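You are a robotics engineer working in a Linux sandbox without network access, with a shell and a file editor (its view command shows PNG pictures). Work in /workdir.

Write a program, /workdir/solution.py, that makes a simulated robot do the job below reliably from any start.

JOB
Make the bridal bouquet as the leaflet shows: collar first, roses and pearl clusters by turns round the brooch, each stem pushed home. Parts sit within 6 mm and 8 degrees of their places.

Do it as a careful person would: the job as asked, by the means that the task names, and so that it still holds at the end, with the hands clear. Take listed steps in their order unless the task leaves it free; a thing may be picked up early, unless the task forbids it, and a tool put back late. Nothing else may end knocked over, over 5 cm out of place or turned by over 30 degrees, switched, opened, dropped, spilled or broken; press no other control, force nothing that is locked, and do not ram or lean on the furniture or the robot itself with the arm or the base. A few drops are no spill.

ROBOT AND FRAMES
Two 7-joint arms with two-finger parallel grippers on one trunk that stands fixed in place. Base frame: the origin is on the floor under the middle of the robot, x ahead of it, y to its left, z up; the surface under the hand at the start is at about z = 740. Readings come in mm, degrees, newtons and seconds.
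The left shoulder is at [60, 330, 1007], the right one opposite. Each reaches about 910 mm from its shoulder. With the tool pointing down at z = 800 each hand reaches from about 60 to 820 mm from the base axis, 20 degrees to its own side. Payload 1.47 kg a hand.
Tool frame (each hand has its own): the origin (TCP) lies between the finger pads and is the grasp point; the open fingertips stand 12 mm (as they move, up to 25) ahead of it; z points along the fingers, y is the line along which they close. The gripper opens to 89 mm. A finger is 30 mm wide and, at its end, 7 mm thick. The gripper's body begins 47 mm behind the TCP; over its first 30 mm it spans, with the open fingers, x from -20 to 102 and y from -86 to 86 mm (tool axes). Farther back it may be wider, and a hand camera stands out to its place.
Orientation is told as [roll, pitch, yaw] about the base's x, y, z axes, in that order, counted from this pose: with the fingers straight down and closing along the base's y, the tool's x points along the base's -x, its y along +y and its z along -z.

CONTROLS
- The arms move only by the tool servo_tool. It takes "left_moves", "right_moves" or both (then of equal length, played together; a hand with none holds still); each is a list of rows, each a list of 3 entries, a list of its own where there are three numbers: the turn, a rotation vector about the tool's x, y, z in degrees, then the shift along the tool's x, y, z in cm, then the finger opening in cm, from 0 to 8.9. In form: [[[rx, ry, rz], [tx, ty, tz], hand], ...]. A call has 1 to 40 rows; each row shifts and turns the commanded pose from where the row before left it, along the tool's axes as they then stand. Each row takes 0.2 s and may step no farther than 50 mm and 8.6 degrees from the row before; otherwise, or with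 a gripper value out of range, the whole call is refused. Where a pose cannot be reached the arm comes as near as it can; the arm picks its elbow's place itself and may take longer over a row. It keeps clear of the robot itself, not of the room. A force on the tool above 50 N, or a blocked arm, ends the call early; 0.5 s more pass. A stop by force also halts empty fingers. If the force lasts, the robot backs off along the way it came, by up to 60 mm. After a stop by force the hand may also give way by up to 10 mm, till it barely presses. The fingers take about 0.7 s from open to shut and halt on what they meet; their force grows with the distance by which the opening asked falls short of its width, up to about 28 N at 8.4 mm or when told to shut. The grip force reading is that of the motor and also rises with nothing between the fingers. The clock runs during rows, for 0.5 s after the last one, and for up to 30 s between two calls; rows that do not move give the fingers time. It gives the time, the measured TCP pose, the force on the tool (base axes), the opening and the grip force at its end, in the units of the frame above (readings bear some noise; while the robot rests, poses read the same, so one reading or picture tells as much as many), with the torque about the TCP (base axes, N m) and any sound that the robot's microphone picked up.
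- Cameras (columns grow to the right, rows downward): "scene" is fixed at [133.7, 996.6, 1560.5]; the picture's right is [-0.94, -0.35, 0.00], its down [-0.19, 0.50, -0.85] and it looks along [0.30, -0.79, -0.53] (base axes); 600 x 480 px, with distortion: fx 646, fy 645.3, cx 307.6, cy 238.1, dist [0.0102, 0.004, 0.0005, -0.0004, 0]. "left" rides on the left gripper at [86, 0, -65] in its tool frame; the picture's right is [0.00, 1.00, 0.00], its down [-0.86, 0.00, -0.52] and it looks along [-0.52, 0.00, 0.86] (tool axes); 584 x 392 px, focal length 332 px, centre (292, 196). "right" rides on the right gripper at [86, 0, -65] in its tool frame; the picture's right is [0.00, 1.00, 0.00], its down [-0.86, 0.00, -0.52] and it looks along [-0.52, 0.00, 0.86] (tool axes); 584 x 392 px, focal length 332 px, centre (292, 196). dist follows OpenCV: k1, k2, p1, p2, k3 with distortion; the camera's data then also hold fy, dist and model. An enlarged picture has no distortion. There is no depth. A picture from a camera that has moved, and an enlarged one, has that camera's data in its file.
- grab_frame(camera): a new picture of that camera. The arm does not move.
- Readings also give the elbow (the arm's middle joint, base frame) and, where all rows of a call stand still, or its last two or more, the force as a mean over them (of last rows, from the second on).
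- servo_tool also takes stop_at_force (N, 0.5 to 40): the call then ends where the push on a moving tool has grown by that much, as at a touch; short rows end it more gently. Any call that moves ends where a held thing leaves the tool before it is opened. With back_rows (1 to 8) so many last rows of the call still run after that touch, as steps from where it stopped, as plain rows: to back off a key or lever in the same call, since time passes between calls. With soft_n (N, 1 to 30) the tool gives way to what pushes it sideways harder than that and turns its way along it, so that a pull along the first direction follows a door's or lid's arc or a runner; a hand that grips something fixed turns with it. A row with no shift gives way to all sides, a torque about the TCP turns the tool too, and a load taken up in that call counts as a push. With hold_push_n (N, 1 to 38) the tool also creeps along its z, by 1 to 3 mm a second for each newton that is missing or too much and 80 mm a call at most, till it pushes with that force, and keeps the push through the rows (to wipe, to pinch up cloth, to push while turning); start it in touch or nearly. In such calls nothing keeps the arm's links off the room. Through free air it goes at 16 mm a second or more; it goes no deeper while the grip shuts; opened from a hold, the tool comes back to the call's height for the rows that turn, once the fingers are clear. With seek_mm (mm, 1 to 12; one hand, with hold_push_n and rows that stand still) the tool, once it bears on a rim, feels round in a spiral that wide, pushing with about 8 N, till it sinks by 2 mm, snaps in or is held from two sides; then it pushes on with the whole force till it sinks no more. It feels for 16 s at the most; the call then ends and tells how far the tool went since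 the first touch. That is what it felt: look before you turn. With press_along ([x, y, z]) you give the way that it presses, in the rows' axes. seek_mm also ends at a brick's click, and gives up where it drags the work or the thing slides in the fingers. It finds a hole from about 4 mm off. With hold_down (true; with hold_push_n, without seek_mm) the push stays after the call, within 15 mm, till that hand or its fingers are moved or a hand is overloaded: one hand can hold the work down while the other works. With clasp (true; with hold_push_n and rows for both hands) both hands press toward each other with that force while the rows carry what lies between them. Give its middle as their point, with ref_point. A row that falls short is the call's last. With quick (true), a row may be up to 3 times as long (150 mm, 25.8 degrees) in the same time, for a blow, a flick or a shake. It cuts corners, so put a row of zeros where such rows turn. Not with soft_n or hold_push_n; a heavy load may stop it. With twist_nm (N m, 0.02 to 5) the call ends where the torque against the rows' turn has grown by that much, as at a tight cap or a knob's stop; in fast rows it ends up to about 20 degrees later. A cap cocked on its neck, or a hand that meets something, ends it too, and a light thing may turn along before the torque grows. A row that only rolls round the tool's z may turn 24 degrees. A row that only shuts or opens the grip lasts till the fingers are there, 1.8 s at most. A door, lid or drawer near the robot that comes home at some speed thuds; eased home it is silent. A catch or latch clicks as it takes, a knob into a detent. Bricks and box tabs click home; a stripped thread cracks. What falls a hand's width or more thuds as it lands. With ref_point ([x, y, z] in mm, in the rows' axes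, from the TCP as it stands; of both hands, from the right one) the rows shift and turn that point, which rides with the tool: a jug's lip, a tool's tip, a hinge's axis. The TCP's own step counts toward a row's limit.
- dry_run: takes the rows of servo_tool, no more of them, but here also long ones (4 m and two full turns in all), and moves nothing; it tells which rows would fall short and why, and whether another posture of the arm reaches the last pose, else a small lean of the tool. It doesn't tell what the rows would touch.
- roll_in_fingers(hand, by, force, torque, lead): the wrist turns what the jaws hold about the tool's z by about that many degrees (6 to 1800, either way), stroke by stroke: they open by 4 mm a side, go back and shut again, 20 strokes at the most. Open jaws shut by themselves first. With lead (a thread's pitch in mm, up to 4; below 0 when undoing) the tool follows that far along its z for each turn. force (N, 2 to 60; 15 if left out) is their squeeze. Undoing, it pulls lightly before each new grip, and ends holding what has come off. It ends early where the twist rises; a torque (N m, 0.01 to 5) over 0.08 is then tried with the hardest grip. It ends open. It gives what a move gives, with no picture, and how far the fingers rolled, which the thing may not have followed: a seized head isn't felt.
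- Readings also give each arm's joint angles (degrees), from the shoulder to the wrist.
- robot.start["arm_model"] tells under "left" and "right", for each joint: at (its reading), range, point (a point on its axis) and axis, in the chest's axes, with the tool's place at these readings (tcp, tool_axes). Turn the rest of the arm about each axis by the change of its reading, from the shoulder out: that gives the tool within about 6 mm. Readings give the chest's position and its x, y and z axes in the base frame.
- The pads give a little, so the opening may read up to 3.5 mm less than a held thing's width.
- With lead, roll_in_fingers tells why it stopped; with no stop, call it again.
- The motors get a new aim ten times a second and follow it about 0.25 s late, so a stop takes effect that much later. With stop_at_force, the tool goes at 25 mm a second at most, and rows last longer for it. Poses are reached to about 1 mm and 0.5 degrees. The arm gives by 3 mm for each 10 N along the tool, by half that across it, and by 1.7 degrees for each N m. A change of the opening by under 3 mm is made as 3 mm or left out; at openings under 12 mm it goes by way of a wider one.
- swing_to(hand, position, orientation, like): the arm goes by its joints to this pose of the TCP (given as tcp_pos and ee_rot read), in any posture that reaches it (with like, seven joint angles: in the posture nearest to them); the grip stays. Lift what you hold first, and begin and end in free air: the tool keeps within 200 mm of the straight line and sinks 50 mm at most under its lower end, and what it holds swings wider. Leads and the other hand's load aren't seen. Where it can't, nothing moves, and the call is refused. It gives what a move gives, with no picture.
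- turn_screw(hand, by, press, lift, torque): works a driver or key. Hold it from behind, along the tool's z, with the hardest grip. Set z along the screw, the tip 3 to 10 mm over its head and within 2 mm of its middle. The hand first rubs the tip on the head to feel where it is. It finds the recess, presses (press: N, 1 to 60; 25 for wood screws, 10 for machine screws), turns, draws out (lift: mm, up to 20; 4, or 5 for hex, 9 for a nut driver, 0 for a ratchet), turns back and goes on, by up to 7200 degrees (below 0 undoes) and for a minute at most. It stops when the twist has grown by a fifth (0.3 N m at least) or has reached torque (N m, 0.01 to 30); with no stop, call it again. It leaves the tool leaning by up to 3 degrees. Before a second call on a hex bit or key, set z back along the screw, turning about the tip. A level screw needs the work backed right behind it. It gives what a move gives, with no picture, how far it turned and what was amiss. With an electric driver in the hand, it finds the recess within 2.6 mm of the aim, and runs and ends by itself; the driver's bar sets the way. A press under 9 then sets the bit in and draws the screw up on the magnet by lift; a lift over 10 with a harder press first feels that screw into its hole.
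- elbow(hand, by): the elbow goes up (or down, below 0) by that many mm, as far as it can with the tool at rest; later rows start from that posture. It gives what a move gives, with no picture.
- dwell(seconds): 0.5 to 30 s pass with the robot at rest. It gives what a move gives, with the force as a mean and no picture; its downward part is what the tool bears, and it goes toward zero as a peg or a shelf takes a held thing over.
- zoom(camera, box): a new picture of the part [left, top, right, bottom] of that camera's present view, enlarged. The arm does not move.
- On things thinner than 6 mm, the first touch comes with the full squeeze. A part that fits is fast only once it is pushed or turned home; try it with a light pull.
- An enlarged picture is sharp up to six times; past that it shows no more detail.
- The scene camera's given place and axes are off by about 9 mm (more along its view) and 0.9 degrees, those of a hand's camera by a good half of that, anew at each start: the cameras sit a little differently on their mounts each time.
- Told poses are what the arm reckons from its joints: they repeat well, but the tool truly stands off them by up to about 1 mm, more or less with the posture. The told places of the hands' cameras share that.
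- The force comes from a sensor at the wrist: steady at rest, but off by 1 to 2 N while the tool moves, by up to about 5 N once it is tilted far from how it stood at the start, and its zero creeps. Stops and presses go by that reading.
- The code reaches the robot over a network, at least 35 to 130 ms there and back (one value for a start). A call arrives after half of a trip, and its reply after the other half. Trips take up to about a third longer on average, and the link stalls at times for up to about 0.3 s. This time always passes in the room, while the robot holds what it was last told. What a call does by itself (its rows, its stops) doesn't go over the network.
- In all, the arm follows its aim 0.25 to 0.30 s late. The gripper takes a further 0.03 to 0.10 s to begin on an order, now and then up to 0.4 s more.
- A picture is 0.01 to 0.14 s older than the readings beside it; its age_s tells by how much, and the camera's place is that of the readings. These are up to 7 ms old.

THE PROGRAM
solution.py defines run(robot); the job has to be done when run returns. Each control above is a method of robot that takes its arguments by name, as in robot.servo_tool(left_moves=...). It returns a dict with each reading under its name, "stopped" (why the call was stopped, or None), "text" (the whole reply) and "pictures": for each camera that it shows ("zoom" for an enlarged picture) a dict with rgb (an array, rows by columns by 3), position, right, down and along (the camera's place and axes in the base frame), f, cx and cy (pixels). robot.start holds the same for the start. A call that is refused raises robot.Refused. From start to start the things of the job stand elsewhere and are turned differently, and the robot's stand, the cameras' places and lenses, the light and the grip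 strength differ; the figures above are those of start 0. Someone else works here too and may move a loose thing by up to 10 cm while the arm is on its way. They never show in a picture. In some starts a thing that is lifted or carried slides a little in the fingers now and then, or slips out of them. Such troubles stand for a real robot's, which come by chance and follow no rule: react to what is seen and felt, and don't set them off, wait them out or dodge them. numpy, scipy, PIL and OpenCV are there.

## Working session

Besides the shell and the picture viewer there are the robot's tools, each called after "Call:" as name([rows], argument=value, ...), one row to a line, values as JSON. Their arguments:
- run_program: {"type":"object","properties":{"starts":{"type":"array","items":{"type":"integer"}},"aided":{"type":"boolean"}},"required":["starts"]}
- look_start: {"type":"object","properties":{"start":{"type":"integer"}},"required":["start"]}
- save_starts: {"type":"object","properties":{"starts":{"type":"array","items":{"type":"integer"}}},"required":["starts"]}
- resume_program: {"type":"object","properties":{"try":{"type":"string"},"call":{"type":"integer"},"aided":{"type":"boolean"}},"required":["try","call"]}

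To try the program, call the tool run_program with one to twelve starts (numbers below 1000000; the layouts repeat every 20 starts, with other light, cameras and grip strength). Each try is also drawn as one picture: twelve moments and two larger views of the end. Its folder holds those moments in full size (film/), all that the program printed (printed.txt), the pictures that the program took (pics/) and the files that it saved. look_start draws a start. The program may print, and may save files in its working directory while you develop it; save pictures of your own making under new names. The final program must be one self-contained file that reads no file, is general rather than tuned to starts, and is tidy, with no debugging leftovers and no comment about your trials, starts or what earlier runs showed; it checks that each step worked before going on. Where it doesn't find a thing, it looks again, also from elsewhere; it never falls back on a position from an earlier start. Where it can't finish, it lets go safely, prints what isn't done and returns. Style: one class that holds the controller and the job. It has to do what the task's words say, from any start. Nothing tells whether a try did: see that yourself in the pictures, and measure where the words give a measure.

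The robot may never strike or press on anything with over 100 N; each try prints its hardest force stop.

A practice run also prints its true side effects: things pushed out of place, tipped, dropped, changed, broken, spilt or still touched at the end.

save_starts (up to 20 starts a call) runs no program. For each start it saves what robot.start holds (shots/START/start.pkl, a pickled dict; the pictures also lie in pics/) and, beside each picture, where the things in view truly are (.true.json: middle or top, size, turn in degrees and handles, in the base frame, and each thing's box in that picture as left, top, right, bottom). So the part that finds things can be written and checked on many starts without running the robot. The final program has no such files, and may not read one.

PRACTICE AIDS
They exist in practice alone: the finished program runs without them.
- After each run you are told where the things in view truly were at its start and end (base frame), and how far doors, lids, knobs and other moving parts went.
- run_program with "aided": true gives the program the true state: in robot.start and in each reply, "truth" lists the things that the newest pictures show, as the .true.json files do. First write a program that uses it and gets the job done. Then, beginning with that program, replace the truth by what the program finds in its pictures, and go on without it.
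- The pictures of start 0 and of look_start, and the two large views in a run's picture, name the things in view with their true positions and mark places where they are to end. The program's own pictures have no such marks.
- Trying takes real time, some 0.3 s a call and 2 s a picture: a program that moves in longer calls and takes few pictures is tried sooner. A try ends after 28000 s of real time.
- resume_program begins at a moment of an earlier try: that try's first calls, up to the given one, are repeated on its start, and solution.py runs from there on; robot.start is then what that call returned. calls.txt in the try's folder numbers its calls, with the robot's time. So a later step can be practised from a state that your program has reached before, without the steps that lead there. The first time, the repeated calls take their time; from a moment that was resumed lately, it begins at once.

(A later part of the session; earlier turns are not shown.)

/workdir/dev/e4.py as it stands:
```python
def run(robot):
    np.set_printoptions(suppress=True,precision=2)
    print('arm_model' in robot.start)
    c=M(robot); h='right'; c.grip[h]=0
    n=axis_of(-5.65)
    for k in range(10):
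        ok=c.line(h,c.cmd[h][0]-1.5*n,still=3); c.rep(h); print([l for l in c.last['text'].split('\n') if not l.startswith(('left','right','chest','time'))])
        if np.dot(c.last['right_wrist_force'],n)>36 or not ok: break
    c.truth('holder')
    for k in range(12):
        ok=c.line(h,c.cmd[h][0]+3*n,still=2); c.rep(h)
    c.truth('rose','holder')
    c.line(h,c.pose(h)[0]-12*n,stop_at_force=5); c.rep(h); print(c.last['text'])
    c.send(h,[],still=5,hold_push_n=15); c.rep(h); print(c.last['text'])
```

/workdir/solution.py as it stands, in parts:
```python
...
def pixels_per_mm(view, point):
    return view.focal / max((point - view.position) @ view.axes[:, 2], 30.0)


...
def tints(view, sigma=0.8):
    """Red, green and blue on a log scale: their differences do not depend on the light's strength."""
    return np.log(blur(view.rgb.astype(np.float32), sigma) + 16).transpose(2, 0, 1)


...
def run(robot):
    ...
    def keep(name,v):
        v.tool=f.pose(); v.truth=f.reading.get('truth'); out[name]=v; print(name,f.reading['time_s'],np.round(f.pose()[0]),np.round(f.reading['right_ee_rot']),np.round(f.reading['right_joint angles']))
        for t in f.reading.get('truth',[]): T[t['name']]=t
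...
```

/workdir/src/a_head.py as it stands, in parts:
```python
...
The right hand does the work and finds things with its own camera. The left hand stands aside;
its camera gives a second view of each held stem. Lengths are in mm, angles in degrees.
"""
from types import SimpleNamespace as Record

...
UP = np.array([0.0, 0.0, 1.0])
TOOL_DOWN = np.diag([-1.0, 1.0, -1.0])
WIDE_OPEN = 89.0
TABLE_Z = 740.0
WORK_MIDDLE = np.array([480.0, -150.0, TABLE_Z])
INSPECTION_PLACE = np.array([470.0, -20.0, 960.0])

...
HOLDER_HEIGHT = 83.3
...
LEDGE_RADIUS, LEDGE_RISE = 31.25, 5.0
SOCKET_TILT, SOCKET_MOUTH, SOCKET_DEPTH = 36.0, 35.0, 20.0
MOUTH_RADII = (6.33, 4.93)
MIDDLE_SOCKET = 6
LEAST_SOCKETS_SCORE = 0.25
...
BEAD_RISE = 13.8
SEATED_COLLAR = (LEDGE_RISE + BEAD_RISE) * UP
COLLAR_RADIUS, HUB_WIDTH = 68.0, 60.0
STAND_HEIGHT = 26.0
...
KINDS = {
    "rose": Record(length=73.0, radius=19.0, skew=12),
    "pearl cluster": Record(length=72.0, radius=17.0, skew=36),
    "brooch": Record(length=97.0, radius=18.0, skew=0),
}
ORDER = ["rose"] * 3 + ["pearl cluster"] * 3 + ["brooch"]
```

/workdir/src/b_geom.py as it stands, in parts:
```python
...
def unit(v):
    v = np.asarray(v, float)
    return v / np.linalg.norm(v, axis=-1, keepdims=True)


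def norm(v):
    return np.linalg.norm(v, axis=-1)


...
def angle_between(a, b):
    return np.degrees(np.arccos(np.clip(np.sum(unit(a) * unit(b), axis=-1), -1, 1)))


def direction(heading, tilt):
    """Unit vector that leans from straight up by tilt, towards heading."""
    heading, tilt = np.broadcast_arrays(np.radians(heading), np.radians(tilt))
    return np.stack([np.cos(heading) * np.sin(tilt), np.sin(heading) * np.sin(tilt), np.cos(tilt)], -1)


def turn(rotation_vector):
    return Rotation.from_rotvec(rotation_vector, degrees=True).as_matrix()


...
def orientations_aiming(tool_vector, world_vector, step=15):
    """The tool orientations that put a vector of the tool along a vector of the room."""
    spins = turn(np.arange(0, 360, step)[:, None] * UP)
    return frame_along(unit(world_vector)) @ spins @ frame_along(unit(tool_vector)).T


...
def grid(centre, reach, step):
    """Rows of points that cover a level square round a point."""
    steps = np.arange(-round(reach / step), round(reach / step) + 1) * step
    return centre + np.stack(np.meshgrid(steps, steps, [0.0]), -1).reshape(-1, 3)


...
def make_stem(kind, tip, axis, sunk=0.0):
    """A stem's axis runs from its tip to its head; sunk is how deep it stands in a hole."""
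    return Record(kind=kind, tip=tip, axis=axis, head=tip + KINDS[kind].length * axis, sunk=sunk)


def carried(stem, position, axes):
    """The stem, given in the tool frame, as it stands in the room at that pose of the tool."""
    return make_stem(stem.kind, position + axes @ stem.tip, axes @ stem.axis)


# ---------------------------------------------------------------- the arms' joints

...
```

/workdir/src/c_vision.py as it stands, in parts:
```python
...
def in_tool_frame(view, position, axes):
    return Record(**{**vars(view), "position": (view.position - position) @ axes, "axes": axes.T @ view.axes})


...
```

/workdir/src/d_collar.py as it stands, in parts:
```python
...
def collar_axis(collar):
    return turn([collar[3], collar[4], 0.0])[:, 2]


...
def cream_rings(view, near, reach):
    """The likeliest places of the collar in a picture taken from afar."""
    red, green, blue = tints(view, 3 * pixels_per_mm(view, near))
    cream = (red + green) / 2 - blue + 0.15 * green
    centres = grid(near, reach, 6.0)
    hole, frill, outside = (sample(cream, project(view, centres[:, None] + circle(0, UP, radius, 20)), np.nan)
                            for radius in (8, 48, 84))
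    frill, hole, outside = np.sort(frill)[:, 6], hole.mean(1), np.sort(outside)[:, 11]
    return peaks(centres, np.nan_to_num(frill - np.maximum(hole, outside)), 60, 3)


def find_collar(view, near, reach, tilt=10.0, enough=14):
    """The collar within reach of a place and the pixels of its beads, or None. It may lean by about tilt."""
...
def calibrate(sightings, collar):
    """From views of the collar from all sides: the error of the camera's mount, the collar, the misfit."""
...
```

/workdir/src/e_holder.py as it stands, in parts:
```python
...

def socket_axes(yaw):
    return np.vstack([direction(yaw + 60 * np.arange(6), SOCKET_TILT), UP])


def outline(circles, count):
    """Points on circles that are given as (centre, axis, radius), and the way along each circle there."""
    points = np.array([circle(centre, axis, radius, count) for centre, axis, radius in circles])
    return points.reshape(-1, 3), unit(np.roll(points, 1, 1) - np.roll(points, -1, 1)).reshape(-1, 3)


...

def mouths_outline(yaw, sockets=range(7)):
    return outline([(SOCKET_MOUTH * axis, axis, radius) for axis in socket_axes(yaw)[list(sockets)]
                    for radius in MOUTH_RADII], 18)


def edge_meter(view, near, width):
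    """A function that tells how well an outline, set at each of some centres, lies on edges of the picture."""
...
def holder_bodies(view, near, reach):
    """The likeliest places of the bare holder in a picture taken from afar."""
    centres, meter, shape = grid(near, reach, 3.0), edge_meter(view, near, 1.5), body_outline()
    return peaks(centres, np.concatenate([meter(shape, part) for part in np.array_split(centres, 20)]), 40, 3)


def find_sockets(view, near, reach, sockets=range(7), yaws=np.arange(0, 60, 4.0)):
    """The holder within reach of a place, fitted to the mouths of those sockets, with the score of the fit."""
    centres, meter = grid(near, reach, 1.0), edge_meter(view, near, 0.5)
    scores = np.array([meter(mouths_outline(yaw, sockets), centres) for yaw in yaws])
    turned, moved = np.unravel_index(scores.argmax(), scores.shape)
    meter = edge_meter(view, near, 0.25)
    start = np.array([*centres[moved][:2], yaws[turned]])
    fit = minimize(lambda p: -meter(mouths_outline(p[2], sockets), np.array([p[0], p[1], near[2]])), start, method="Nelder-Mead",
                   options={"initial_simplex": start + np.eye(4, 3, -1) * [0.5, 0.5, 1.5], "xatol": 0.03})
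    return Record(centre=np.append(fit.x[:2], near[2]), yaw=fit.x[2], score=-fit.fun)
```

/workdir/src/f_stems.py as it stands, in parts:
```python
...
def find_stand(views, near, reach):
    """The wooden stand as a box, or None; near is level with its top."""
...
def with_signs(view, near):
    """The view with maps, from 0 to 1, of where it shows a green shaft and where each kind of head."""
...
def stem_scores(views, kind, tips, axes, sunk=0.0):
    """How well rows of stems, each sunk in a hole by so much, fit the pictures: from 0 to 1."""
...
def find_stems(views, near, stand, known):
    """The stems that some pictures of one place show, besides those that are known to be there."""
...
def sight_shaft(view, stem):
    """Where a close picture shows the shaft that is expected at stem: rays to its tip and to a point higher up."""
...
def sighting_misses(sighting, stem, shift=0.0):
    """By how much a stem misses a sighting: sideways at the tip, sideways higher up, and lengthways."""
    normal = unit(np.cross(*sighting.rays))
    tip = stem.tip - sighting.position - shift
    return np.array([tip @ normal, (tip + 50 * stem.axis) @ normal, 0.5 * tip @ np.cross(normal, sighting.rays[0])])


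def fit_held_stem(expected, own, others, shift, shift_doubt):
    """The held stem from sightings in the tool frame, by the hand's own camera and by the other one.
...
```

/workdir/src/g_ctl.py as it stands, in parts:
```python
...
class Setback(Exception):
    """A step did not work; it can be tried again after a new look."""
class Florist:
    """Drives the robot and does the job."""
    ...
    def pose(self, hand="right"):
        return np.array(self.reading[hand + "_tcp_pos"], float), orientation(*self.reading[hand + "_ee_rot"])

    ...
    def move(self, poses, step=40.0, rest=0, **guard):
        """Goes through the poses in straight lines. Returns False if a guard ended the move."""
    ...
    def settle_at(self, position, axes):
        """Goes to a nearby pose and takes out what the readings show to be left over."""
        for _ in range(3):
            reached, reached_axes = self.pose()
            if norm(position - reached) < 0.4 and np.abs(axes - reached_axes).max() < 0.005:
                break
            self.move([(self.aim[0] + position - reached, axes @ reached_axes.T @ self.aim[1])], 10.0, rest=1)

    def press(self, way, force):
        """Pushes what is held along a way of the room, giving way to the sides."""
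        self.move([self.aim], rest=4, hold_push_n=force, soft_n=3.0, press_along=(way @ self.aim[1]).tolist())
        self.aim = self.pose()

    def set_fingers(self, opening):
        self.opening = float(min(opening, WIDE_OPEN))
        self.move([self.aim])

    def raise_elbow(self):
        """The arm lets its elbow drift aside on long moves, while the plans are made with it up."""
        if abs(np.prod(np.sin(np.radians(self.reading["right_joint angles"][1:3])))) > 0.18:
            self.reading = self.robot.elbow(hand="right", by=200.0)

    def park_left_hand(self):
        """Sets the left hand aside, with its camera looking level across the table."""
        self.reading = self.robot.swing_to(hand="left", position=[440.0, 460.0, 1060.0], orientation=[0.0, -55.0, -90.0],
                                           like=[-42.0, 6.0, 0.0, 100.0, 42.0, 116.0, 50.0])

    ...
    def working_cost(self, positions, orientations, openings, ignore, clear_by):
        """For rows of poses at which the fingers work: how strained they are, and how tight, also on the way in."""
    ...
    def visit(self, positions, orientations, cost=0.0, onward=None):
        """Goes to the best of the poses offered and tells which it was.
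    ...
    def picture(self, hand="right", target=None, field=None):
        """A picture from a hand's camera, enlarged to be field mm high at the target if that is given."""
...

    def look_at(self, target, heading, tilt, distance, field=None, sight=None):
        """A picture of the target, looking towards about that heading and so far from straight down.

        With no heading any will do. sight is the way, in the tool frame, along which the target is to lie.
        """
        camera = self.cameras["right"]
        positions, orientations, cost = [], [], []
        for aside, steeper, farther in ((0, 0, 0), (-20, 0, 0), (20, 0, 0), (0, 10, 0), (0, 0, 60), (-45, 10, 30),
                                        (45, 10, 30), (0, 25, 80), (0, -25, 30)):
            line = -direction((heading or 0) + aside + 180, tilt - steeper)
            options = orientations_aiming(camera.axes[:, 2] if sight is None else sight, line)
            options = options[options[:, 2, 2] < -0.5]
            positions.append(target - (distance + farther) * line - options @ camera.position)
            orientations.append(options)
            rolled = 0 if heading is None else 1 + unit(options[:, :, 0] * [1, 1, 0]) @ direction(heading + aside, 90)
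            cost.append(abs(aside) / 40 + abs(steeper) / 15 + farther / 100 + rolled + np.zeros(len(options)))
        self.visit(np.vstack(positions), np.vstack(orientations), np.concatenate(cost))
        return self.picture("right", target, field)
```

```bash
cd /workdir; python3 - <<'E'
p='/workdir/src/e_holder.py'; s=open(p).read()
a=s.index('def find_sockets')
s=s[:a]+'''def find_sockets(view, near, reach, yaws):
    """The holder within reach of a place, fitted to the mouths of its sockets, with the score of the fit."""
    centres, meter = grid(near, reach, 1.0), edge_meter(view, near, 0.5)
    scores = np.array([meter(mouths_outline(yaw), centres) for yaw in yaws])
    turned, moved = np.unravel_index(scores.argmax(), scores.shape)
    meter = edge_meter(view, near, 0.25)
    line = unit(near + 30 * UP - view.position)

    def misfit(guess):
        x, y, yaw, farther = guess
        return 1e-4 * farther ** 2 - meter(mouths_outline(yaw), np.array([x, y, near[2]]) + farther * line)

    start = np.array([*centres[moved][:2], yaws[turned], 0.0])
    fit = minimize(misfit, start, method="Nelder-Mead",
                   options={"initial_simplex": start + np.eye(5, 4, -1) * [0.5, 0.5, 1.5, 3], "xatol": 0.05})
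    return Record(centre=np.append(fit.x[:2], near[2]), yaw=fit.x[2], score=-fit.fun)


def seated_stem(holder, socket, kind, droop=0.0):
    """A stem that is home in a socket. Once let go, it droops outwards a little."""
    axis = socket_axes(holder.yaw)[socket]
    return make_stem(kind, holder.centre + (SOCKET_MOUTH - SOCKET_DEPTH) * axis,
                     socket_axes(holder.yaw, SOCKET_TILT + droop)[socket], SOCKET_DEPTH)
'''
s=s.replace('''def socket_axes(yaw):
    return np.vstack([direction(yaw + 60 * np.arange(6), SOCKET_TILT), UP])''','''def socket_axes(yaw, tilt=SOCKET_TILT):
    return np.vstack([direction(yaw + 60 * np.arange(6), tilt), UP])''')
s=s.replace('''def mouths_outline(yaw, sockets=range(7)):
    return outline([(SOCKET_MOUTH * axis, axis, radius) for axis in socket_axes(yaw)[list(sockets)]
                    for radius in MOUTH_RADII], 18)''','''def mouths_outline(yaw):
    return outline([(SOCKET_MOUTH * axis, axis, radius) for axis in socket_axes(yaw) for radius in MOUTH_RADII], 18)''')
open(p,'w').write(s)

p='/workdir/src/d_collar.py'; s=open(p).read()
s=s.replace('''    red, green, blue = tints(view, 3 * pixels_per_mm(view, near))
    cream = (red + green) / 2 - blue + 0.15 * green
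''','''    red, green, blue = tints(view, 3 * pixels_per_mm(view, near))
    cream = np.minimum(red - blue, 0.25) + 0.1 * red
''').replace("for radius in (8, 48, 84))","for radius in (8, 48, 88))").replace("np.sort(frill)[:, 6]","np.sort(frill)[:, 7]")
open(p,'w').write(s)

p='/workdir/src/a_head.py'; s=open(p).read()
s=s.replace("WIDE_OPEN = 89.0\n","WIDE_OPEN = 89.0\n# Along this way of the tool frame the camera sees past whatever the hand holds.\nSIGHT_PAST_LOAD = np.array([-0.19, 0.5, 1.0])\n")
s=s.replace("SOCKET_TILT, SOCKET_MOUTH, SOCKET_DEPTH = 36.0, 35.0, 20.0\n","SOCKET_TILT, SOCKET_MOUTH, SOCKET_DEPTH = 36.0, 35.0, 20.0\nDROOP = 3.0\n")
open(p,'w').write(s)

p='/workdir/src/g_ctl.py'; s=open(p).read()
a=s.index('    def look_at')
s=s[:a]+'''    def look_at(self, target, heading, tilt, distance, field=None):
        """A picture of the target, looking towards about that heading (None for any) and so far from straight down."""
        camera = self.cameras["right"]
        sight = SIGHT_PAST_LOAD if self.held else camera.axes[:, 2]
        asides = (0, -20, 20, -45, 45) if heading is not None else range(0, 360, 30) if tilt else (0,)
        positions, orientations, cost = [], [], []
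        for aside, (steeper, farther) in product(asides, ((0, 0), (10, 0), (-10, 0), (0, 60), (25, 80), (-25, 30))):
            bearing = (heading or 0) + aside
            line = -direction(bearing + 180, tilt - steeper)
            options = orientations_aiming(sight, line)
            options = options[options[:, 2, 2] < -0.5]
            positions.append(target - (distance + farther) * line - options @ camera.position)
            orientations.append(options)
            if heading is None:
                askew = 2 + 2 * options[:, 2, 2]
            else:
                askew = abs(aside) / 40 + 1 + unit(options[:, :, 0] * [1, 1, 0]) @ direction(bearing, 90)
            cost.append(askew + abs(steeper) / 15 + farther / 100)
        self.visit(np.vstack(positions), np.vstack(orientations), np.concatenate(cost))
        return self.picture("right", target, field)
'''
open(p,'w').write(s)
p='/workdir/src/a_head.py'; s=open(p).read()
s=s.replace("from types import","from itertools import product\nfrom types import")
open(p,'w').write(s)
E
cat > src/h_job.py <<'E'

    def overviews(self, expected):
        """Pictures from afar, each with the place it is aimed at: first the expected place, then all round it."""
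        spacing = 100 if self.held and self.held.kind == "collar" else 200
        for forward_step, side_step in ((0, 0), (0, -1), (0, 1), (0.6, 0), (-0.6, 0), (0.6, -1), (0.6, 1), (-0.6, -1), (-0.6, 1)):
            place = expected + spacing * np.array([forward_step, side_step, 0])
            try:
                yield self.look_at(place, None, 15, 360), place
            except Setback:
                if not self.grip_holds():
                    raise

    # ------------------------------------------------------------ the holder

    def take_holder(self, view, near, reach, spin=30):
        """Fits the holder in a close picture and keeps the result if it is good."""
        before = self.holder or Record(centre=near, yaw=0.0)
        holder = find_sockets(view, near, reach, before.yaw + np.arange(-spin, spin + 1, 3.0))
        self.log("holder", holder.centre, holder.yaw, holder.score, holder.centre - before.centre) #D
        if holder.score < LEAST_SOCKETS_SCORE * (1 - 0.07 * len(self.placed)):
            return False
        self.holder = holder
        if self.collar_on:
            self.collar = np.append(holder.centre + SEATED_COLLAR, np.zeros(3))
        self.placed = {socket: seated_stem(holder, socket, stem.kind, DROOP) for socket, stem in self.placed.items()}
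        return True

    def search_holder(self):
        expected = self.holder.centre if self.holder else WORK_MIDDLE + HOLDER_HEIGHT * UP
        for view, place in self.overviews(expected):
            if self.collar_on:
                guesses = [ring - SEATED_COLLAR for ring in cream_rings(view, place + SEATED_COLLAR, 200)]
            else:
                guesses = holder_bodies(view, place, 200)
            for guess in guesses:
                if self.take_holder(self.picture("right", guess + 30 * UP, 90), guess, 14):
                    return
        raise Setback("the holder is nowhere to be seen")

    def locate_holder(self):
        """Finds the holder to within a millimetre from close by, and returns the picture."""
        for _ in range(2):
            if self.holder:
                top = self.holder.centre + 30 * UP
                if self.held:
                    view = self.look_at(top, None, 28, 160, 70)
                else:
                    view = self.look_at(top, None, 0, 220, 170)
                if self.take_holder(view, self.holder.centre, 10):
                    return view
            self.search_holder()
        raise Setback("the holder could not be made out from close by")

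    # ------------------------------------------------------------ gripping

    def grip_holds(self):
        """Tells whether the hand still has what it took, if anything; what it has lost has to be found again."""
        if self.held and self.width() < 0.7 * self.held.width:
            self.log("LOST", self.held.kind, self.width()) #D
            self.held, self.loose = None, []
            return False
        return True

    def close_on(self, position, axes, held, width):
        """Goes in from where the open hand waits, and grips something of about that width."""
        start = self.aim
        arrived = self.move([(position, axes)], 5.0, stop_at_force=7.0)
        if arrived:
            opening = self.opening
            self.set_fingers(0.0)
            self.log("gripped", held.kind, self.width(), self.reading["right_wrist_force"]) #D
            if abs(self.width() - width) < 7:
                self.held, self.picked_at = Record(**vars(held), width=self.width()), (position, axes)
                return
            self.set_fingers(opening)
        self.move([start], 20.0)
        raise Setback(f"the {held.kind} was not where the fingers went for it")

    def let_go(self, spare):
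        """Opens the fingers by so much and draws them back along their length."""
        self.set_fingers(self.width() + spare)
        self.held = None
        self.shift(-50 * self.aim[1][:, 2], 15.0)

    def put_back(self):
        """Sets what is held down where it was taken from."""
        position, axes = self.picked_at
        self.visit((position + 45 * UP)[None], axes[None])
        self.shift(-48 * UP, 4.0, stop_at_force=4.0)
        self.let_go(14.0)
        self.loose = []

    # ------------------------------------------------------------ the collar

    def search_collar(self):
        expected = WORK_MIDDLE + [0, -250, 0] if self.collar is None else self.collar[:3]
        for view, place in self.overviews(np.append(expected[:2], TABLE_Z + BEAD_RISE + 8)):
            for guess in cream_rings(view, place, 240):
                found = find_collar(self.picture("right", guess, 170), guess, 30)
                if found:
                    self.collar = np.append(on_plane_of(view, found.pose[:3], place), np.zeros(3))
                    return
        raise Setback("the collar is nowhere to be seen")

    def study_collar(self):
        """Looks at the collar from four sides, which gives both its pose and the error of the camera's mount."""
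        sightings = []
        for heading, tilt in ((-50, 35), (-130, -12), (150, 35), (90, -5)):
            view = self.look_at(self.collar[:3], heading, tilt, 225, 190)
            found = find_collar(view, self.collar[:3], 30)
            if not found:
                raise Setback("the collar is no longer where it was")
            sightings.append((view, found.pixels))
        fix, collar, misfit = calibrate(sightings, self.collar)
        self.log("calibration", fix, collar, misfit) #D
        if misfit > 0.6:
            raise Setback("the collar moved while it was being measured")
        self.cameras["right"].fix += fix
        self.collar = collar

    def pick_collar(self):
        """Grips the collar by its hub, along its own axis."""
        self.set_fingers(HUB_WIDTH + 22)
        axis = collar_axis(self.collar)
        orientations = orientations_aiming(-UP, axis)
        grips = np.tile(self.collar[:3] + 19 * axis, (len(orientations), 1))
        axes = orientations[self.visit(grips + 55 * axis, orientations, 2 * np.abs(orientations[:, 2, 1]), grips)]
        self.settle_at(grips[0] + 55 * axis, axes)
        found = find_collar(self.picture(), self.collar[:3], 9, enough=9)
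        if not found or norm(found.pose[:3] - self.collar[:3]) > 6:
            raise Setback("the collar is no longer where it was")
        self.log("collar before grip", found.pose - self.collar, len(found.pixels)) #D
        self.close_on(self.aim[0] - 55 * axis, self.aim[1], Record(kind="collar", centre=19 * UP, axis=-UP), HUB_WIDTH)
        self.collar = None
        self.shift(50 * UP, 12.0)

    def measure_held_collar(self):
        """Finds how the collar sits in the hand, which has to hold it about level."""
        position, axes = self.pose()
        found = find_collar(self.picture(), position + axes @ self.held.centre, 12, enough=9)
        if not found:
            raise Setback("the held collar could not be made out")
        self.held.centre, self.held.axis = (found.pose[:3] - position) @ axes, collar_axis(found.pose) @ axes
        self.log("held collar", self.held.centre, self.held.axis, len(found.pixels)) #D

    def seat_collar(self):
        """Lowers the held collar over the sockets onto the holder's ledge."""
        rise = 50.0
        seat = self.holder.centre + SEATED_COLLAR
        orientations = orientations_aiming(self.held.axis, UP)
        seats = seat - orientations @ self.held.centre
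        self.visit(seats + rise * UP, orientations, onward=seats)
        self.measure_held_collar()
        axes = self.pose()[1]
        axes = turn(np.degrees(np.cross(axes @ self.held.axis, UP))) @ axes
        seated = seat - axes @ self.held.centre
        self.settle_at(seated + rise * UP, axes)
        start = self.aim
        touched = not self.shift(-(rise + 7) * UP, 3.0, stop_at_force=6.0)
        self.log("collar touch", touched, self.pose()[0] - seated, self.reading["right_wrist_force"]) #D
        if touched and self.pose()[0][2] - seated[2] < 27:
            self.press(-UP, 10.0)
        self.log("collar pressed", self.pose()[0] - seated, self.reading["right_wrist_force"]) #D
        if not touched or abs(self.pose()[0][2] - seated[2]) > 4:
            self.move([start], 10.0)
            raise Setback("the collar did not come down on its ledge")
        self.let_go(16.0)

    def check_collar(self):
        self.collar_on = True
        view = self.locate_holder()
        seat = self.holder.centre + SEATED_COLLAR
        found = find_collar(view, seat, 9, tilt=4.0)
        self.log("collar check", found and found.pose - np.append(seat, [0, 0, 0])) #D
        if not found or norm(found.pose[:3] - seat) > 5 or angle_between(collar_axis(found.pose), UP) > 7:
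            self.collar_on = False
            raise Setback("the collar does not sit on the holder")

    def fit_collar(self):
        if not self.held:
            self.set_fingers(WIDE_OPEN)
            self.search_holder()
            self.search_collar()
            self.study_collar()
            self.pick_collar()
        self.locate_holder()
        self.seat_collar()
        self.check_collar()

    # ------------------------------------------------------------ the stems

    def stems_around(self, place, distance, field):
        """Looks at a place from three sides and adds the stems there to those that are known."""
        views = [self.look_at(place, heading, 40, distance, field) for heading in (60, 15, -30)]
        stand = find_stand(views, np.append(self.stand.centre[:2], TABLE_Z + STAND_HEIGHT), 170)
        if stand and norm(stand.centre[:2] - place[:2]) < 60:
            self.stand = stand
        found = find_stems(views, place, self.stand, self.loose + list(self.placed.values()))
        for stem in found: self.log("  stem", stem.kind, stem.head, stem.axis, stem.score) #D
        self.loose += found

    def survey(self, kind):
        """Finds the stand and the loose stems anew, and searches on till all of that kind are accounted for."""
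        def missing():
            return sum(stem.kind == kind for stem in self.loose + list(self.placed.values())) < ORDER.count(kind)

        self.set_fingers(WIDE_OPEN)
        expected = self.stand.centre if self.stand else WORK_MIDDLE + [0, 230, 0]
        for view, place in self.overviews(np.append(expected[:2], TABLE_Z + STAND_HEIGHT)):
            self.stand = find_stand([view], place, 300)
            if self.stand:
                break
        else:
            raise Setback("the stand is nowhere to be seen")
        self.loose = []
        self.stems_around(self.stand.centre + 30 * UP, 370, 310)
        for y, x in product((0, 180, -180, 360, -360), (-90, 90)):
            if not missing():
                break
            try:
                self.stems_around(WORK_MIDDLE + [x, y, 20], 380, 330)
            except Setback:
                continue
        if not any(stem.kind == kind for stem in self.loose):
            raise Setback(f"no {kind} is to be seen")

    def free_sockets(self, kind):
        """The sockets that the next stem of this kind may go into: roses and pearl clusters take turns."""
        if kind == "brooch":
            return [MIDDLE_SOCKET]
        return [socket for socket in range(6) if socket not in self.placed
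                and all((stem.kind == kind) == ((socket - other) % 2 == 0)
                        for other, stem in self.placed.items() if other != MIDDLE_SOCKET)]

    def poses_for(self, held, stem):
        """The tool poses that put the held stem where the other one is."""
        orientations = orientations_aiming(held.axis, stem.axis)
        return stem.tip - orientations @ held.tip, orientations

    def seating_options(self, grips):
        """For each way to hold a stem, a row of: tool positions and orientations that seat it, costs, sockets."""
        kind = grips[0].kind
        sockets = self.free_sockets(kind)
        poses = [self.poses_for(grip, seated_stem(self.holder, socket, kind)) for grip in grips for socket in sockets]
        positions, orientations = (np.concatenate(part) for part in zip(*poses))
        sockets = np.tile(np.repeat(sockets, len(poses[0][0])), len(grips))
        width = 2 * KINDS[kind].radius
        cost = np.full(len(positions), np.inf)
        upright = orientations[:, 2, 2] < -0.35
        cost[upright] = self.working_cost(positions[upright], orientations[upright], (width + 9,), None,
                                          -50 * orientations[upright, :, 2])
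        return [part.reshape(len(grips), -1, *part.shape[1:]) for part in (positions, orientations, cost, sockets)]

    def pick_stem(self, kind):
        """Grips a stem by its head in a way that also lets the hand set it into a free socket."""
        size = KINDS[kind]
        grips, grip_cost = possible_grips(kind)
        grip_cost = grip_cost + self.seating_options(grips)[2].min(1)
        stems = [stem for stem in self.loose if stem.kind == kind]
        for stem in sorted(stems, key=lambda stem: (stem.sunk, stem.head[1])):
            usable = np.nonzero(np.isfinite(grip_cost))[0]
            poses = [self.poses_for(grips[index], stem) for index in usable]
            positions, orientations = (np.concatenate(part) for part in zip(*poses))
            chosen = np.repeat(usable, len(poses[0][0]))
            upright = orientations[:, 2, 2] < -0.5
            positions, orientations, chosen = positions[upright], orientations[upright], chosen[upright]
            back = -50 * orientations[:, :, 2]
            cost = grip_cost[chosen] + self.working_cost(positions, orientations, (2 * size.radius, 2 * size.radius + 14), stem, back)
            self.log("pick options", kind, stem.head, np.isfinite(cost).sum(), cost.min()) #D
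            if np.isfinite(cost).any():
                break
        else:
            raise Setback(f"no {kind} lies so that it can be gripped")
        self.set_fingers(2 * size.radius + 14)
        best = self.visit(positions + back, orientations, cost, positions)
        self.settle_at(positions[best] + back[best], orientations[best])
        self.log("grip", grips[chosen[best]].head, -grips[chosen[best]].axis, cost[best], self.reading["right_ee_rot"]) #D
        view = with_signs(self.picture("right", stem.head - 20 * stem.axis, 130), stem.head)
        offsets = grid(np.zeros(3), 7, 0.5)
        scores = stem_scores([view], kind, stem.tip + offsets, stem.axis[None], stem.sunk) - 2e-3 * norm(offsets)
        self.log("before grip", scores.max(), offsets[scores.argmax()]) #D
        if scores.max() < 0.3 or norm(offsets[scores.argmax()]) > 6:
            self.loose = []
            raise Setback(f"the {kind} is no longer where it was")
        self.loose = [other for other in self.loose if other is not stem]
        self.close_on(self.aim[0] - back[best] + offsets[scores.argmax()], self.aim[1], grips[chosen[best]], 2 * size.radius)
        self.shift(40 * UP, 10.0)

    def sight_held_stem(self, hand):
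        position, axes = self.pose()
        middle = position + axes @ (self.held.tip + 25 * self.held.axis)
        return sight_shaft(in_tool_frame(self.picture(hand, middle, 110), position, axes), self.held)

    def measure_held_stem(self):
        """Shows the held stem to the left camera from as many sides as it takes to know where its tip is."""
        held = self.held
        line = unit(self.pose("left")[0] + self.pose("left")[1] @ self.cameras["left"].position - INSPECTION_PLACE)
        side = unit(np.cross(np.cross(held.axis, [0, 1, 0]), held.axis))
        shift, shift_doubt = (np.zeros(3), 8.0) if self.left_shift is None else (self.left_shift, 0.3)
        own, others = [], []
        for spin in (0, 50, 180, -50, 130):
            orientations = orientations_aiming(turn(spin * held.axis) @ side, line)
            orientations = orientations[orientations[:, 2, 2] < -0.45]
            try:
                self.visit(INSPECTION_PLACE - orientations @ (held.tip + 15 * held.axis), orientations, 1 + orientations[:, 2, 2])
            except Setback:
                if not self.grip_holds():
                    raise
                continue
            own = own or [sighting for sighting in [self.sight_held_stem("right")] if sighting]
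            sighting = self.sight_held_stem("left")
            others += [(sighting, self.pose()[1])] if sighting else []
            fit = fit_held_stem(held, own, others, shift, shift_doubt)
            self.log("held stem", spin, len(own), len(others), fit.stem.tip, fit.stem.head, fit.shift, fit.misfit, fit.doubt) #D
            if fit.misfit > 3.5:
                self.left_shift = None
                raise Setback(f"the views of the held {held.kind} do not agree")
            if fit.doubt < 0.75:
                self.held, self.left_shift = Record(**vars(fit.stem), width=held.width), fit.shift
                return
        raise Setback(f"the held {held.kind} could not be made out")

    def seat_stem(self):
        """Sets the held stem into a free socket and pushes it home."""
        held, gap = self.held, 8.0
        positions, orientations, cost, sockets = (part[0] for part in self.seating_options([held]))
        if not np.isfinite(cost).any():
            self.put_back()
            raise Setback(f"the {held.kind} cannot be set in as it is held")
        best = self.visit(positions + (SOCKET_DEPTH + gap) * socket_axes(self.holder.yaw)[sockets], orientations, cost, positions)
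        socket, axes = int(sockets[best]), orientations[best]
        self.log("socket", socket, cost[best], self.reading["right_ee_rot"], self.reading["right_joint angles"]) #D
        view = self.picture("right", self.holder.centre + 45 * socket_axes(self.holder.yaw)[socket], 110)
        sighting = sight_shaft(in_tool_frame(view, *self.pose()), held)
        self.log("tip check", sighting and sighting_misses(sighting, held)) #D
        if sighting and np.abs(sighting_misses(sighting, held)).max() > 1.5:
            raise Setback(f"the {held.kind} slid in the fingers")
        if not self.take_holder(view, self.holder.centre, 3, spin=3):
            self.locate_holder()
            raise Setback("the holder was not where it had been")
        target = seated_stem(self.holder, socket, held.kind)
        axes = turn(np.degrees(np.cross(axes @ held.axis, target.axis))) @ axes
        seated = target.tip - axes @ held.tip
        self.settle_at(seated + (SOCKET_DEPTH + gap) * target.axis, axes)
        start = self.aim

        def short_by():
            return (self.pose()[0] - seated) @ target.axis

        touched = not self.shift(-(SOCKET_DEPTH + gap + 7) * target.axis, 2.5, stop_at_force=5.0)
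        self.log("stem touch", touched, short_by(), self.reading["right_wrist_force"]) #D
        if touched and short_by() < SOCKET_DEPTH - 1:
            self.press(-target.axis, 12.0)
        self.log("stem pressed", short_by(), self.pose()[0] - seated, self.reading["right_wrist_force"]) #D
        if not touched or not -8 < short_by() < 3:
            self.move([start], 10.0)
            raise Setback(f"the {held.kind} did not go home in its socket")
        self.placed[socket] = seated_stem(self.holder, socket, held.kind, DROOP)
        self.let_go(9.0)

    def check_bouquet(self):
        """Looks at the bouquet from above, and keeps as placed only the stems that are home."""
        self.set_fingers(WIDE_OPEN)
        views = [self.locate_holder()]
        if MIDDLE_SOCKET in self.placed:
            views.append(self.look_at(self.holder.centre + 60 * UP, None, 35, 240, 190))
        views = [with_signs(view, self.holder.centre + 60 * UP) for view in views]
        outs = np.arange(-6.0, 20)
        for socket, stem in list(self.placed.items()):
            scores = stem_scores(views, stem.kind, stem.tip + np.outer(outs, stem.axis), stem.axis[None], stem.sunk)
            self.log("  check", socket, stem.kind, scores.max(), outs[scores.argmax()]) #D
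            if scores.max() < 0.3:
                del self.placed[socket]
                self.loose = []

    def set_stem(self, kind):
        if not self.held:
            if not any(stem.kind == kind for stem in self.loose):
                self.survey(kind)
            self.pick_stem(kind)
        self.measure_held_stem()
        self.seat_stem()
        self.check_bouquet()

    # ------------------------------------------------------------ the job

    def parts_left(self):
        parts = ([] if self.collar_on else ["collar"]) + ORDER
        for stem in self.placed.values():
            parts.remove(stem.kind)
        return parts

    def make_bouquet(self):
        self.park_left_hand()
        setbacks = 0
        while self.parts_left() and setbacks < MOST_SETBACKS:
            part = self.held.kind if self.held else self.parts_left()[0]
            try:
                if part == "collar":
                    self.fit_collar()
                else:
                    self.set_stem(part)
            except (Setback, self.robot.Refused) as setback:
                setbacks += 1
                print(f"Setback with the {part}: {setback}.")
                self.grip_holds()
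        if self.held:
            self.put_back()
        print("Not done: " + ", ".join(self.parts_left()) + "." if self.parts_left() else "The bouquet is made.")

    def log(self, *things): #D
        print(f"{self.reading['time_s']:.0f}", *[np.round(thing, 2).tolist() if isinstance(thing, (np.ndarray, float)) else thing for thing in things]) #D


def run(robot):
    Florist(robot).make_bouquet()
E
python3 - <<'E'
p='/workdir/src/h_job.py'; s=open(p).read()
s=s.replace('''                found = find_collar(self.picture("right", guess, 170), guess, 30)
                if found:
                    self.collar = np.append(on_plane_of(view, found.pose[:3], place), np.zeros(3))''','''                found = find_collar(self.picture("right", guess, 170), guess, 30)
                if found:
                    self.collar = np.append(found.pose[:3], np.zeros(3))''')
open(p,'w').write(s)
p='/workdir/src/b_geom.py'; s=open(p).read()
a=s.index('def carried'); b=s.index("# ---------------------------------------------------------------- the arms' joints")
s=s[:a]+'''def possible_grips(kind):
    """Ways to hold a stem by its head, as stems in the tool frame, and how little each is liked.

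    The stem may be pitched towards the camera's side or away from it, and skewed towards a finger.
    """
    size, grips, cost = KINDS[kind], [], []
    for pitch, skew, ahead in product(range(-108, 109, 12), range(-size.skew, size.skew + 1, 12), (11.0, 16.0)):
        if abs(pitch) < 50 or abs(skew) < 20:
            axis = -turn([0, pitch, 0]) @ turn([-skew, 0, 0]) @ UP
            grips.append(make_stem(kind, ahead * UP - size.length * axis, axis))
            cost.append((pitch / 90) ** 2 + 0.6 * (pitch < -15) + (skew / 60) ** 2 + (ahead - 11) / 10)
    return grips, np.array(cost)


'''+s[b:]
open(p,'w').write(s)
p='/workdir/src/a_head.py'; s=open(p).read()
s+="MOST_SETBACKS = 8\n"
open(p,'w').write(s)
E
cat > build.sh <<'E'
#!/bin/bash
cd /workdir
if [ "$1" = final ]; then cat src/[a-h]_*.py | grep -v '#D$' | cat -s > /tmp/s.py; else cat src/[a-h]_*.py > solution.py; fi
python3 -m pyflakes solution.py 2>/dev/null || python3 -m py_compile solution.py
E
chmod +x build.sh; ./build.sh; wc solution.py
```

```text
 1295  7621 66115 solution.py
```

Call:
run_program(starts=[4])

```text
start 4: the program ran to its end; ended at 131 s after 116 calls; force stops 0; side effects: none; picture: runs/010_start4/film.png
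truly, at the start (base frame, mm): bouquet holder middle [418.0, -116.0, 799.0], turned -66.0 degrees; pearl collar middle [438.0, -403.0, 761.0], turned -178.0 degrees; satin rose middle [396.0, 152.0, 788.0], turned -91.0 degrees; pearl cluster middle [320.0, 87.0, 791.0], turned -91.0 degrees; satin rose middle [395.0, 22.0, 788.0], turned -91.0 degrees; pearl cluster middle [395.0, 87.0, 791.0], turned -91.0 degrees; satin rose middle [320.0, 21.0, 788.0], turned -91.0 degrees; pearl cluster middle [321.0, 153.0, 791.0], turned -91.0 degrees; diamond brooch middle [474.0, 85.0, 797.0], turned -91.0 degrees; stem stand middle [397.0, 87.0, 753.0], turned -91.0 degrees; collar stand middle [458.0, -347.0, 745.0], turned -102.0 degrees; bouquet leaflet middle [704.0, 105.0, 873.0], turned -98.0 degrees
truly, at the end (base frame, mm): bouquet holder middle [418.0, -116.0, 799.0], turned -66.0 degrees; pearl collar middle [418.0, -115.0, 839.0], turned -148.0 degrees; satin rose middle [396.0, 152.0, 788.0], turned -91.0 degrees; pearl cluster middle [320.0, 87.0, 791.0], turned -91.0 degrees; satin rose middle [398.0, 22.0, 787.0], turned -90.0 degrees; pearl cluster middle [395.0, 87.0, 791.0], turned -91.0 degrees; satin rose middle [320.0, 22.0, 788.0], turned -91.0 degrees; pearl cluster middle [321.0, 153.0, 791.0], turned -91.0 degrees; diamond brooch middle [474.0, 85.0, 797.0], turned -91.0 degrees; stem stand middle [397.0, 87.0, 753.0], turned -91.0 degrees; bouquet leaflet middle [704.0, 105.0, 873.0], turned -98.0 degrees; collar stand middle [458.0, -347.0, 745.0], turned -102.0 degrees
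.2 [-0.2, 0.0, 0.3]
48 holder [416.67, -115.15, 823.3] -5.98 0.59 [-0.46, -0.51, 0.0]
50 held collar [-0.53, 0.42, 19.02] [0.0, 0.01, -1.0] 21
57 collar touch True [0.45, 0.19, -0.72] [-0.1, 0.1, 0.6]
59 collar pressed [0.85, 0.39, -0.82] [-2.4, -1.3, 10.0]
65 holder [417.11, -115.67, 823.3] 24.29 0.3 [0.44, -0.52, 0.0]
65 collar check [0.22, 0.61, -0.89, 0.57, 0.12, 5.98]
83   stem rose [394.82, 20.35, 819.0] [0.0, 0.0, 1.0] 0.94
83   stem rose [318.32, 21.85, 819.0] [0.0, 0.0, 1.0] 0.93
83   stem brooch [472.82, 84.85, 843.0] [0.0, 0.0, 1.0] 0.84
83   stem pearl cluster [394.82, 86.35, 818.0] [0.0, 0.0, 1.0] 0.77
83   stem rose [396.32, 150.85, 819.0] [0.0, 0.0, 1.0] 0.75
83   stem pearl cluster [319.82, 86.35, 818.0] [0.0, 0.0, 1.0] 0.71
83   stem pearl cluster [319.82, 152.35, 818.0] [0.0, 0.0, 1.0] 0.53
83 pick options rose [394.82, 20.35, 819.0] 754 0.03
92 grip [0.0, 0.0, 11.0] [-0.0, -0.0, 1.0] 0.05 [0.0, -0.1, -45.0]
92 before grip 0.82 [-1.0, 3.0, 0.0]
97 gripped rose 36.5 [0.1, 0.2, 0.4]
101 held stem 0 1 1 [-0.15, 0.7, 83.83] [1.89, 0.57, 10.86] [4.56, -0.07, 1.9] 0.57 2.43
104 held stem 50 1 2 [-2.25, 0.78, 87.36] [-0.16, 0.59, 14.39] [7.56, 0.39, -0.88] 0.95 1.24
108 held stem 180 1 3 [-1.29, 0.71, 85.75] [0.43, 0.45, 12.77] [6.44, 0.11, 0.45] 0.83 0.38
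Setback with the rose: no way leads to the pose that is needed.
115 held stem 0 1 1 [-0.2, 0.45, 90.17] [0.42, 0.73, 17.17] [6.42, 0.11, 0.44] 0.73 0.52
Setback with the rose: no way leads to the pose that is needed.
116 held stem 0 1 1 [0.03, 0.45, 90.05] [0.6, 0.57, 17.05] [6.4, 0.11, 0.43] 0.16 0.52
Setback with the rose: no way leads to the pose that is needed.
118 held stem 0 1 1 [-0.05, 0.42, 90.29] [0.63, 0.57, 17.29] [6.41, 0.11, 0.43] 0.08 0.52
Setback with the rose: no way leads to the pose that is needed.
119 held stem 0 1 1 [0.02, 0.4, 90.11] [0.66, 0.58, 17.11] [6.4, 0.11, 0.43] 0.04 0.52
Setback with the rose: no way leads to the pose that is needed.
120 held stem 0 1 1 [-0.03, 0.42, 90.34] [0.65, 0.56, 17.34] [6.42, 0.11, 0.44] 0.1 0.52
Setback with the rose: no way leads to the pose that is needed.
121 held stem 0 1 1 [-0.0, 0.41, 90.17] [0.62, 0.57, 17.18] [6.41, 0.11, 0.43] 0.08 0.52
Setback with the rose: no way leads to the pose that is needed.
123 held stem 0 1 1 [0.02, 0.41, 90.02] [0.65, 0.56, 17.02] [6.4, 0.11, 0.42] 0.09 0.52
Setback with the rose: no way leads to the pose that is needed.
Not done: rose, rose, rose, pearl cluster, pearl cluster, pearl cluster, brooch.
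```

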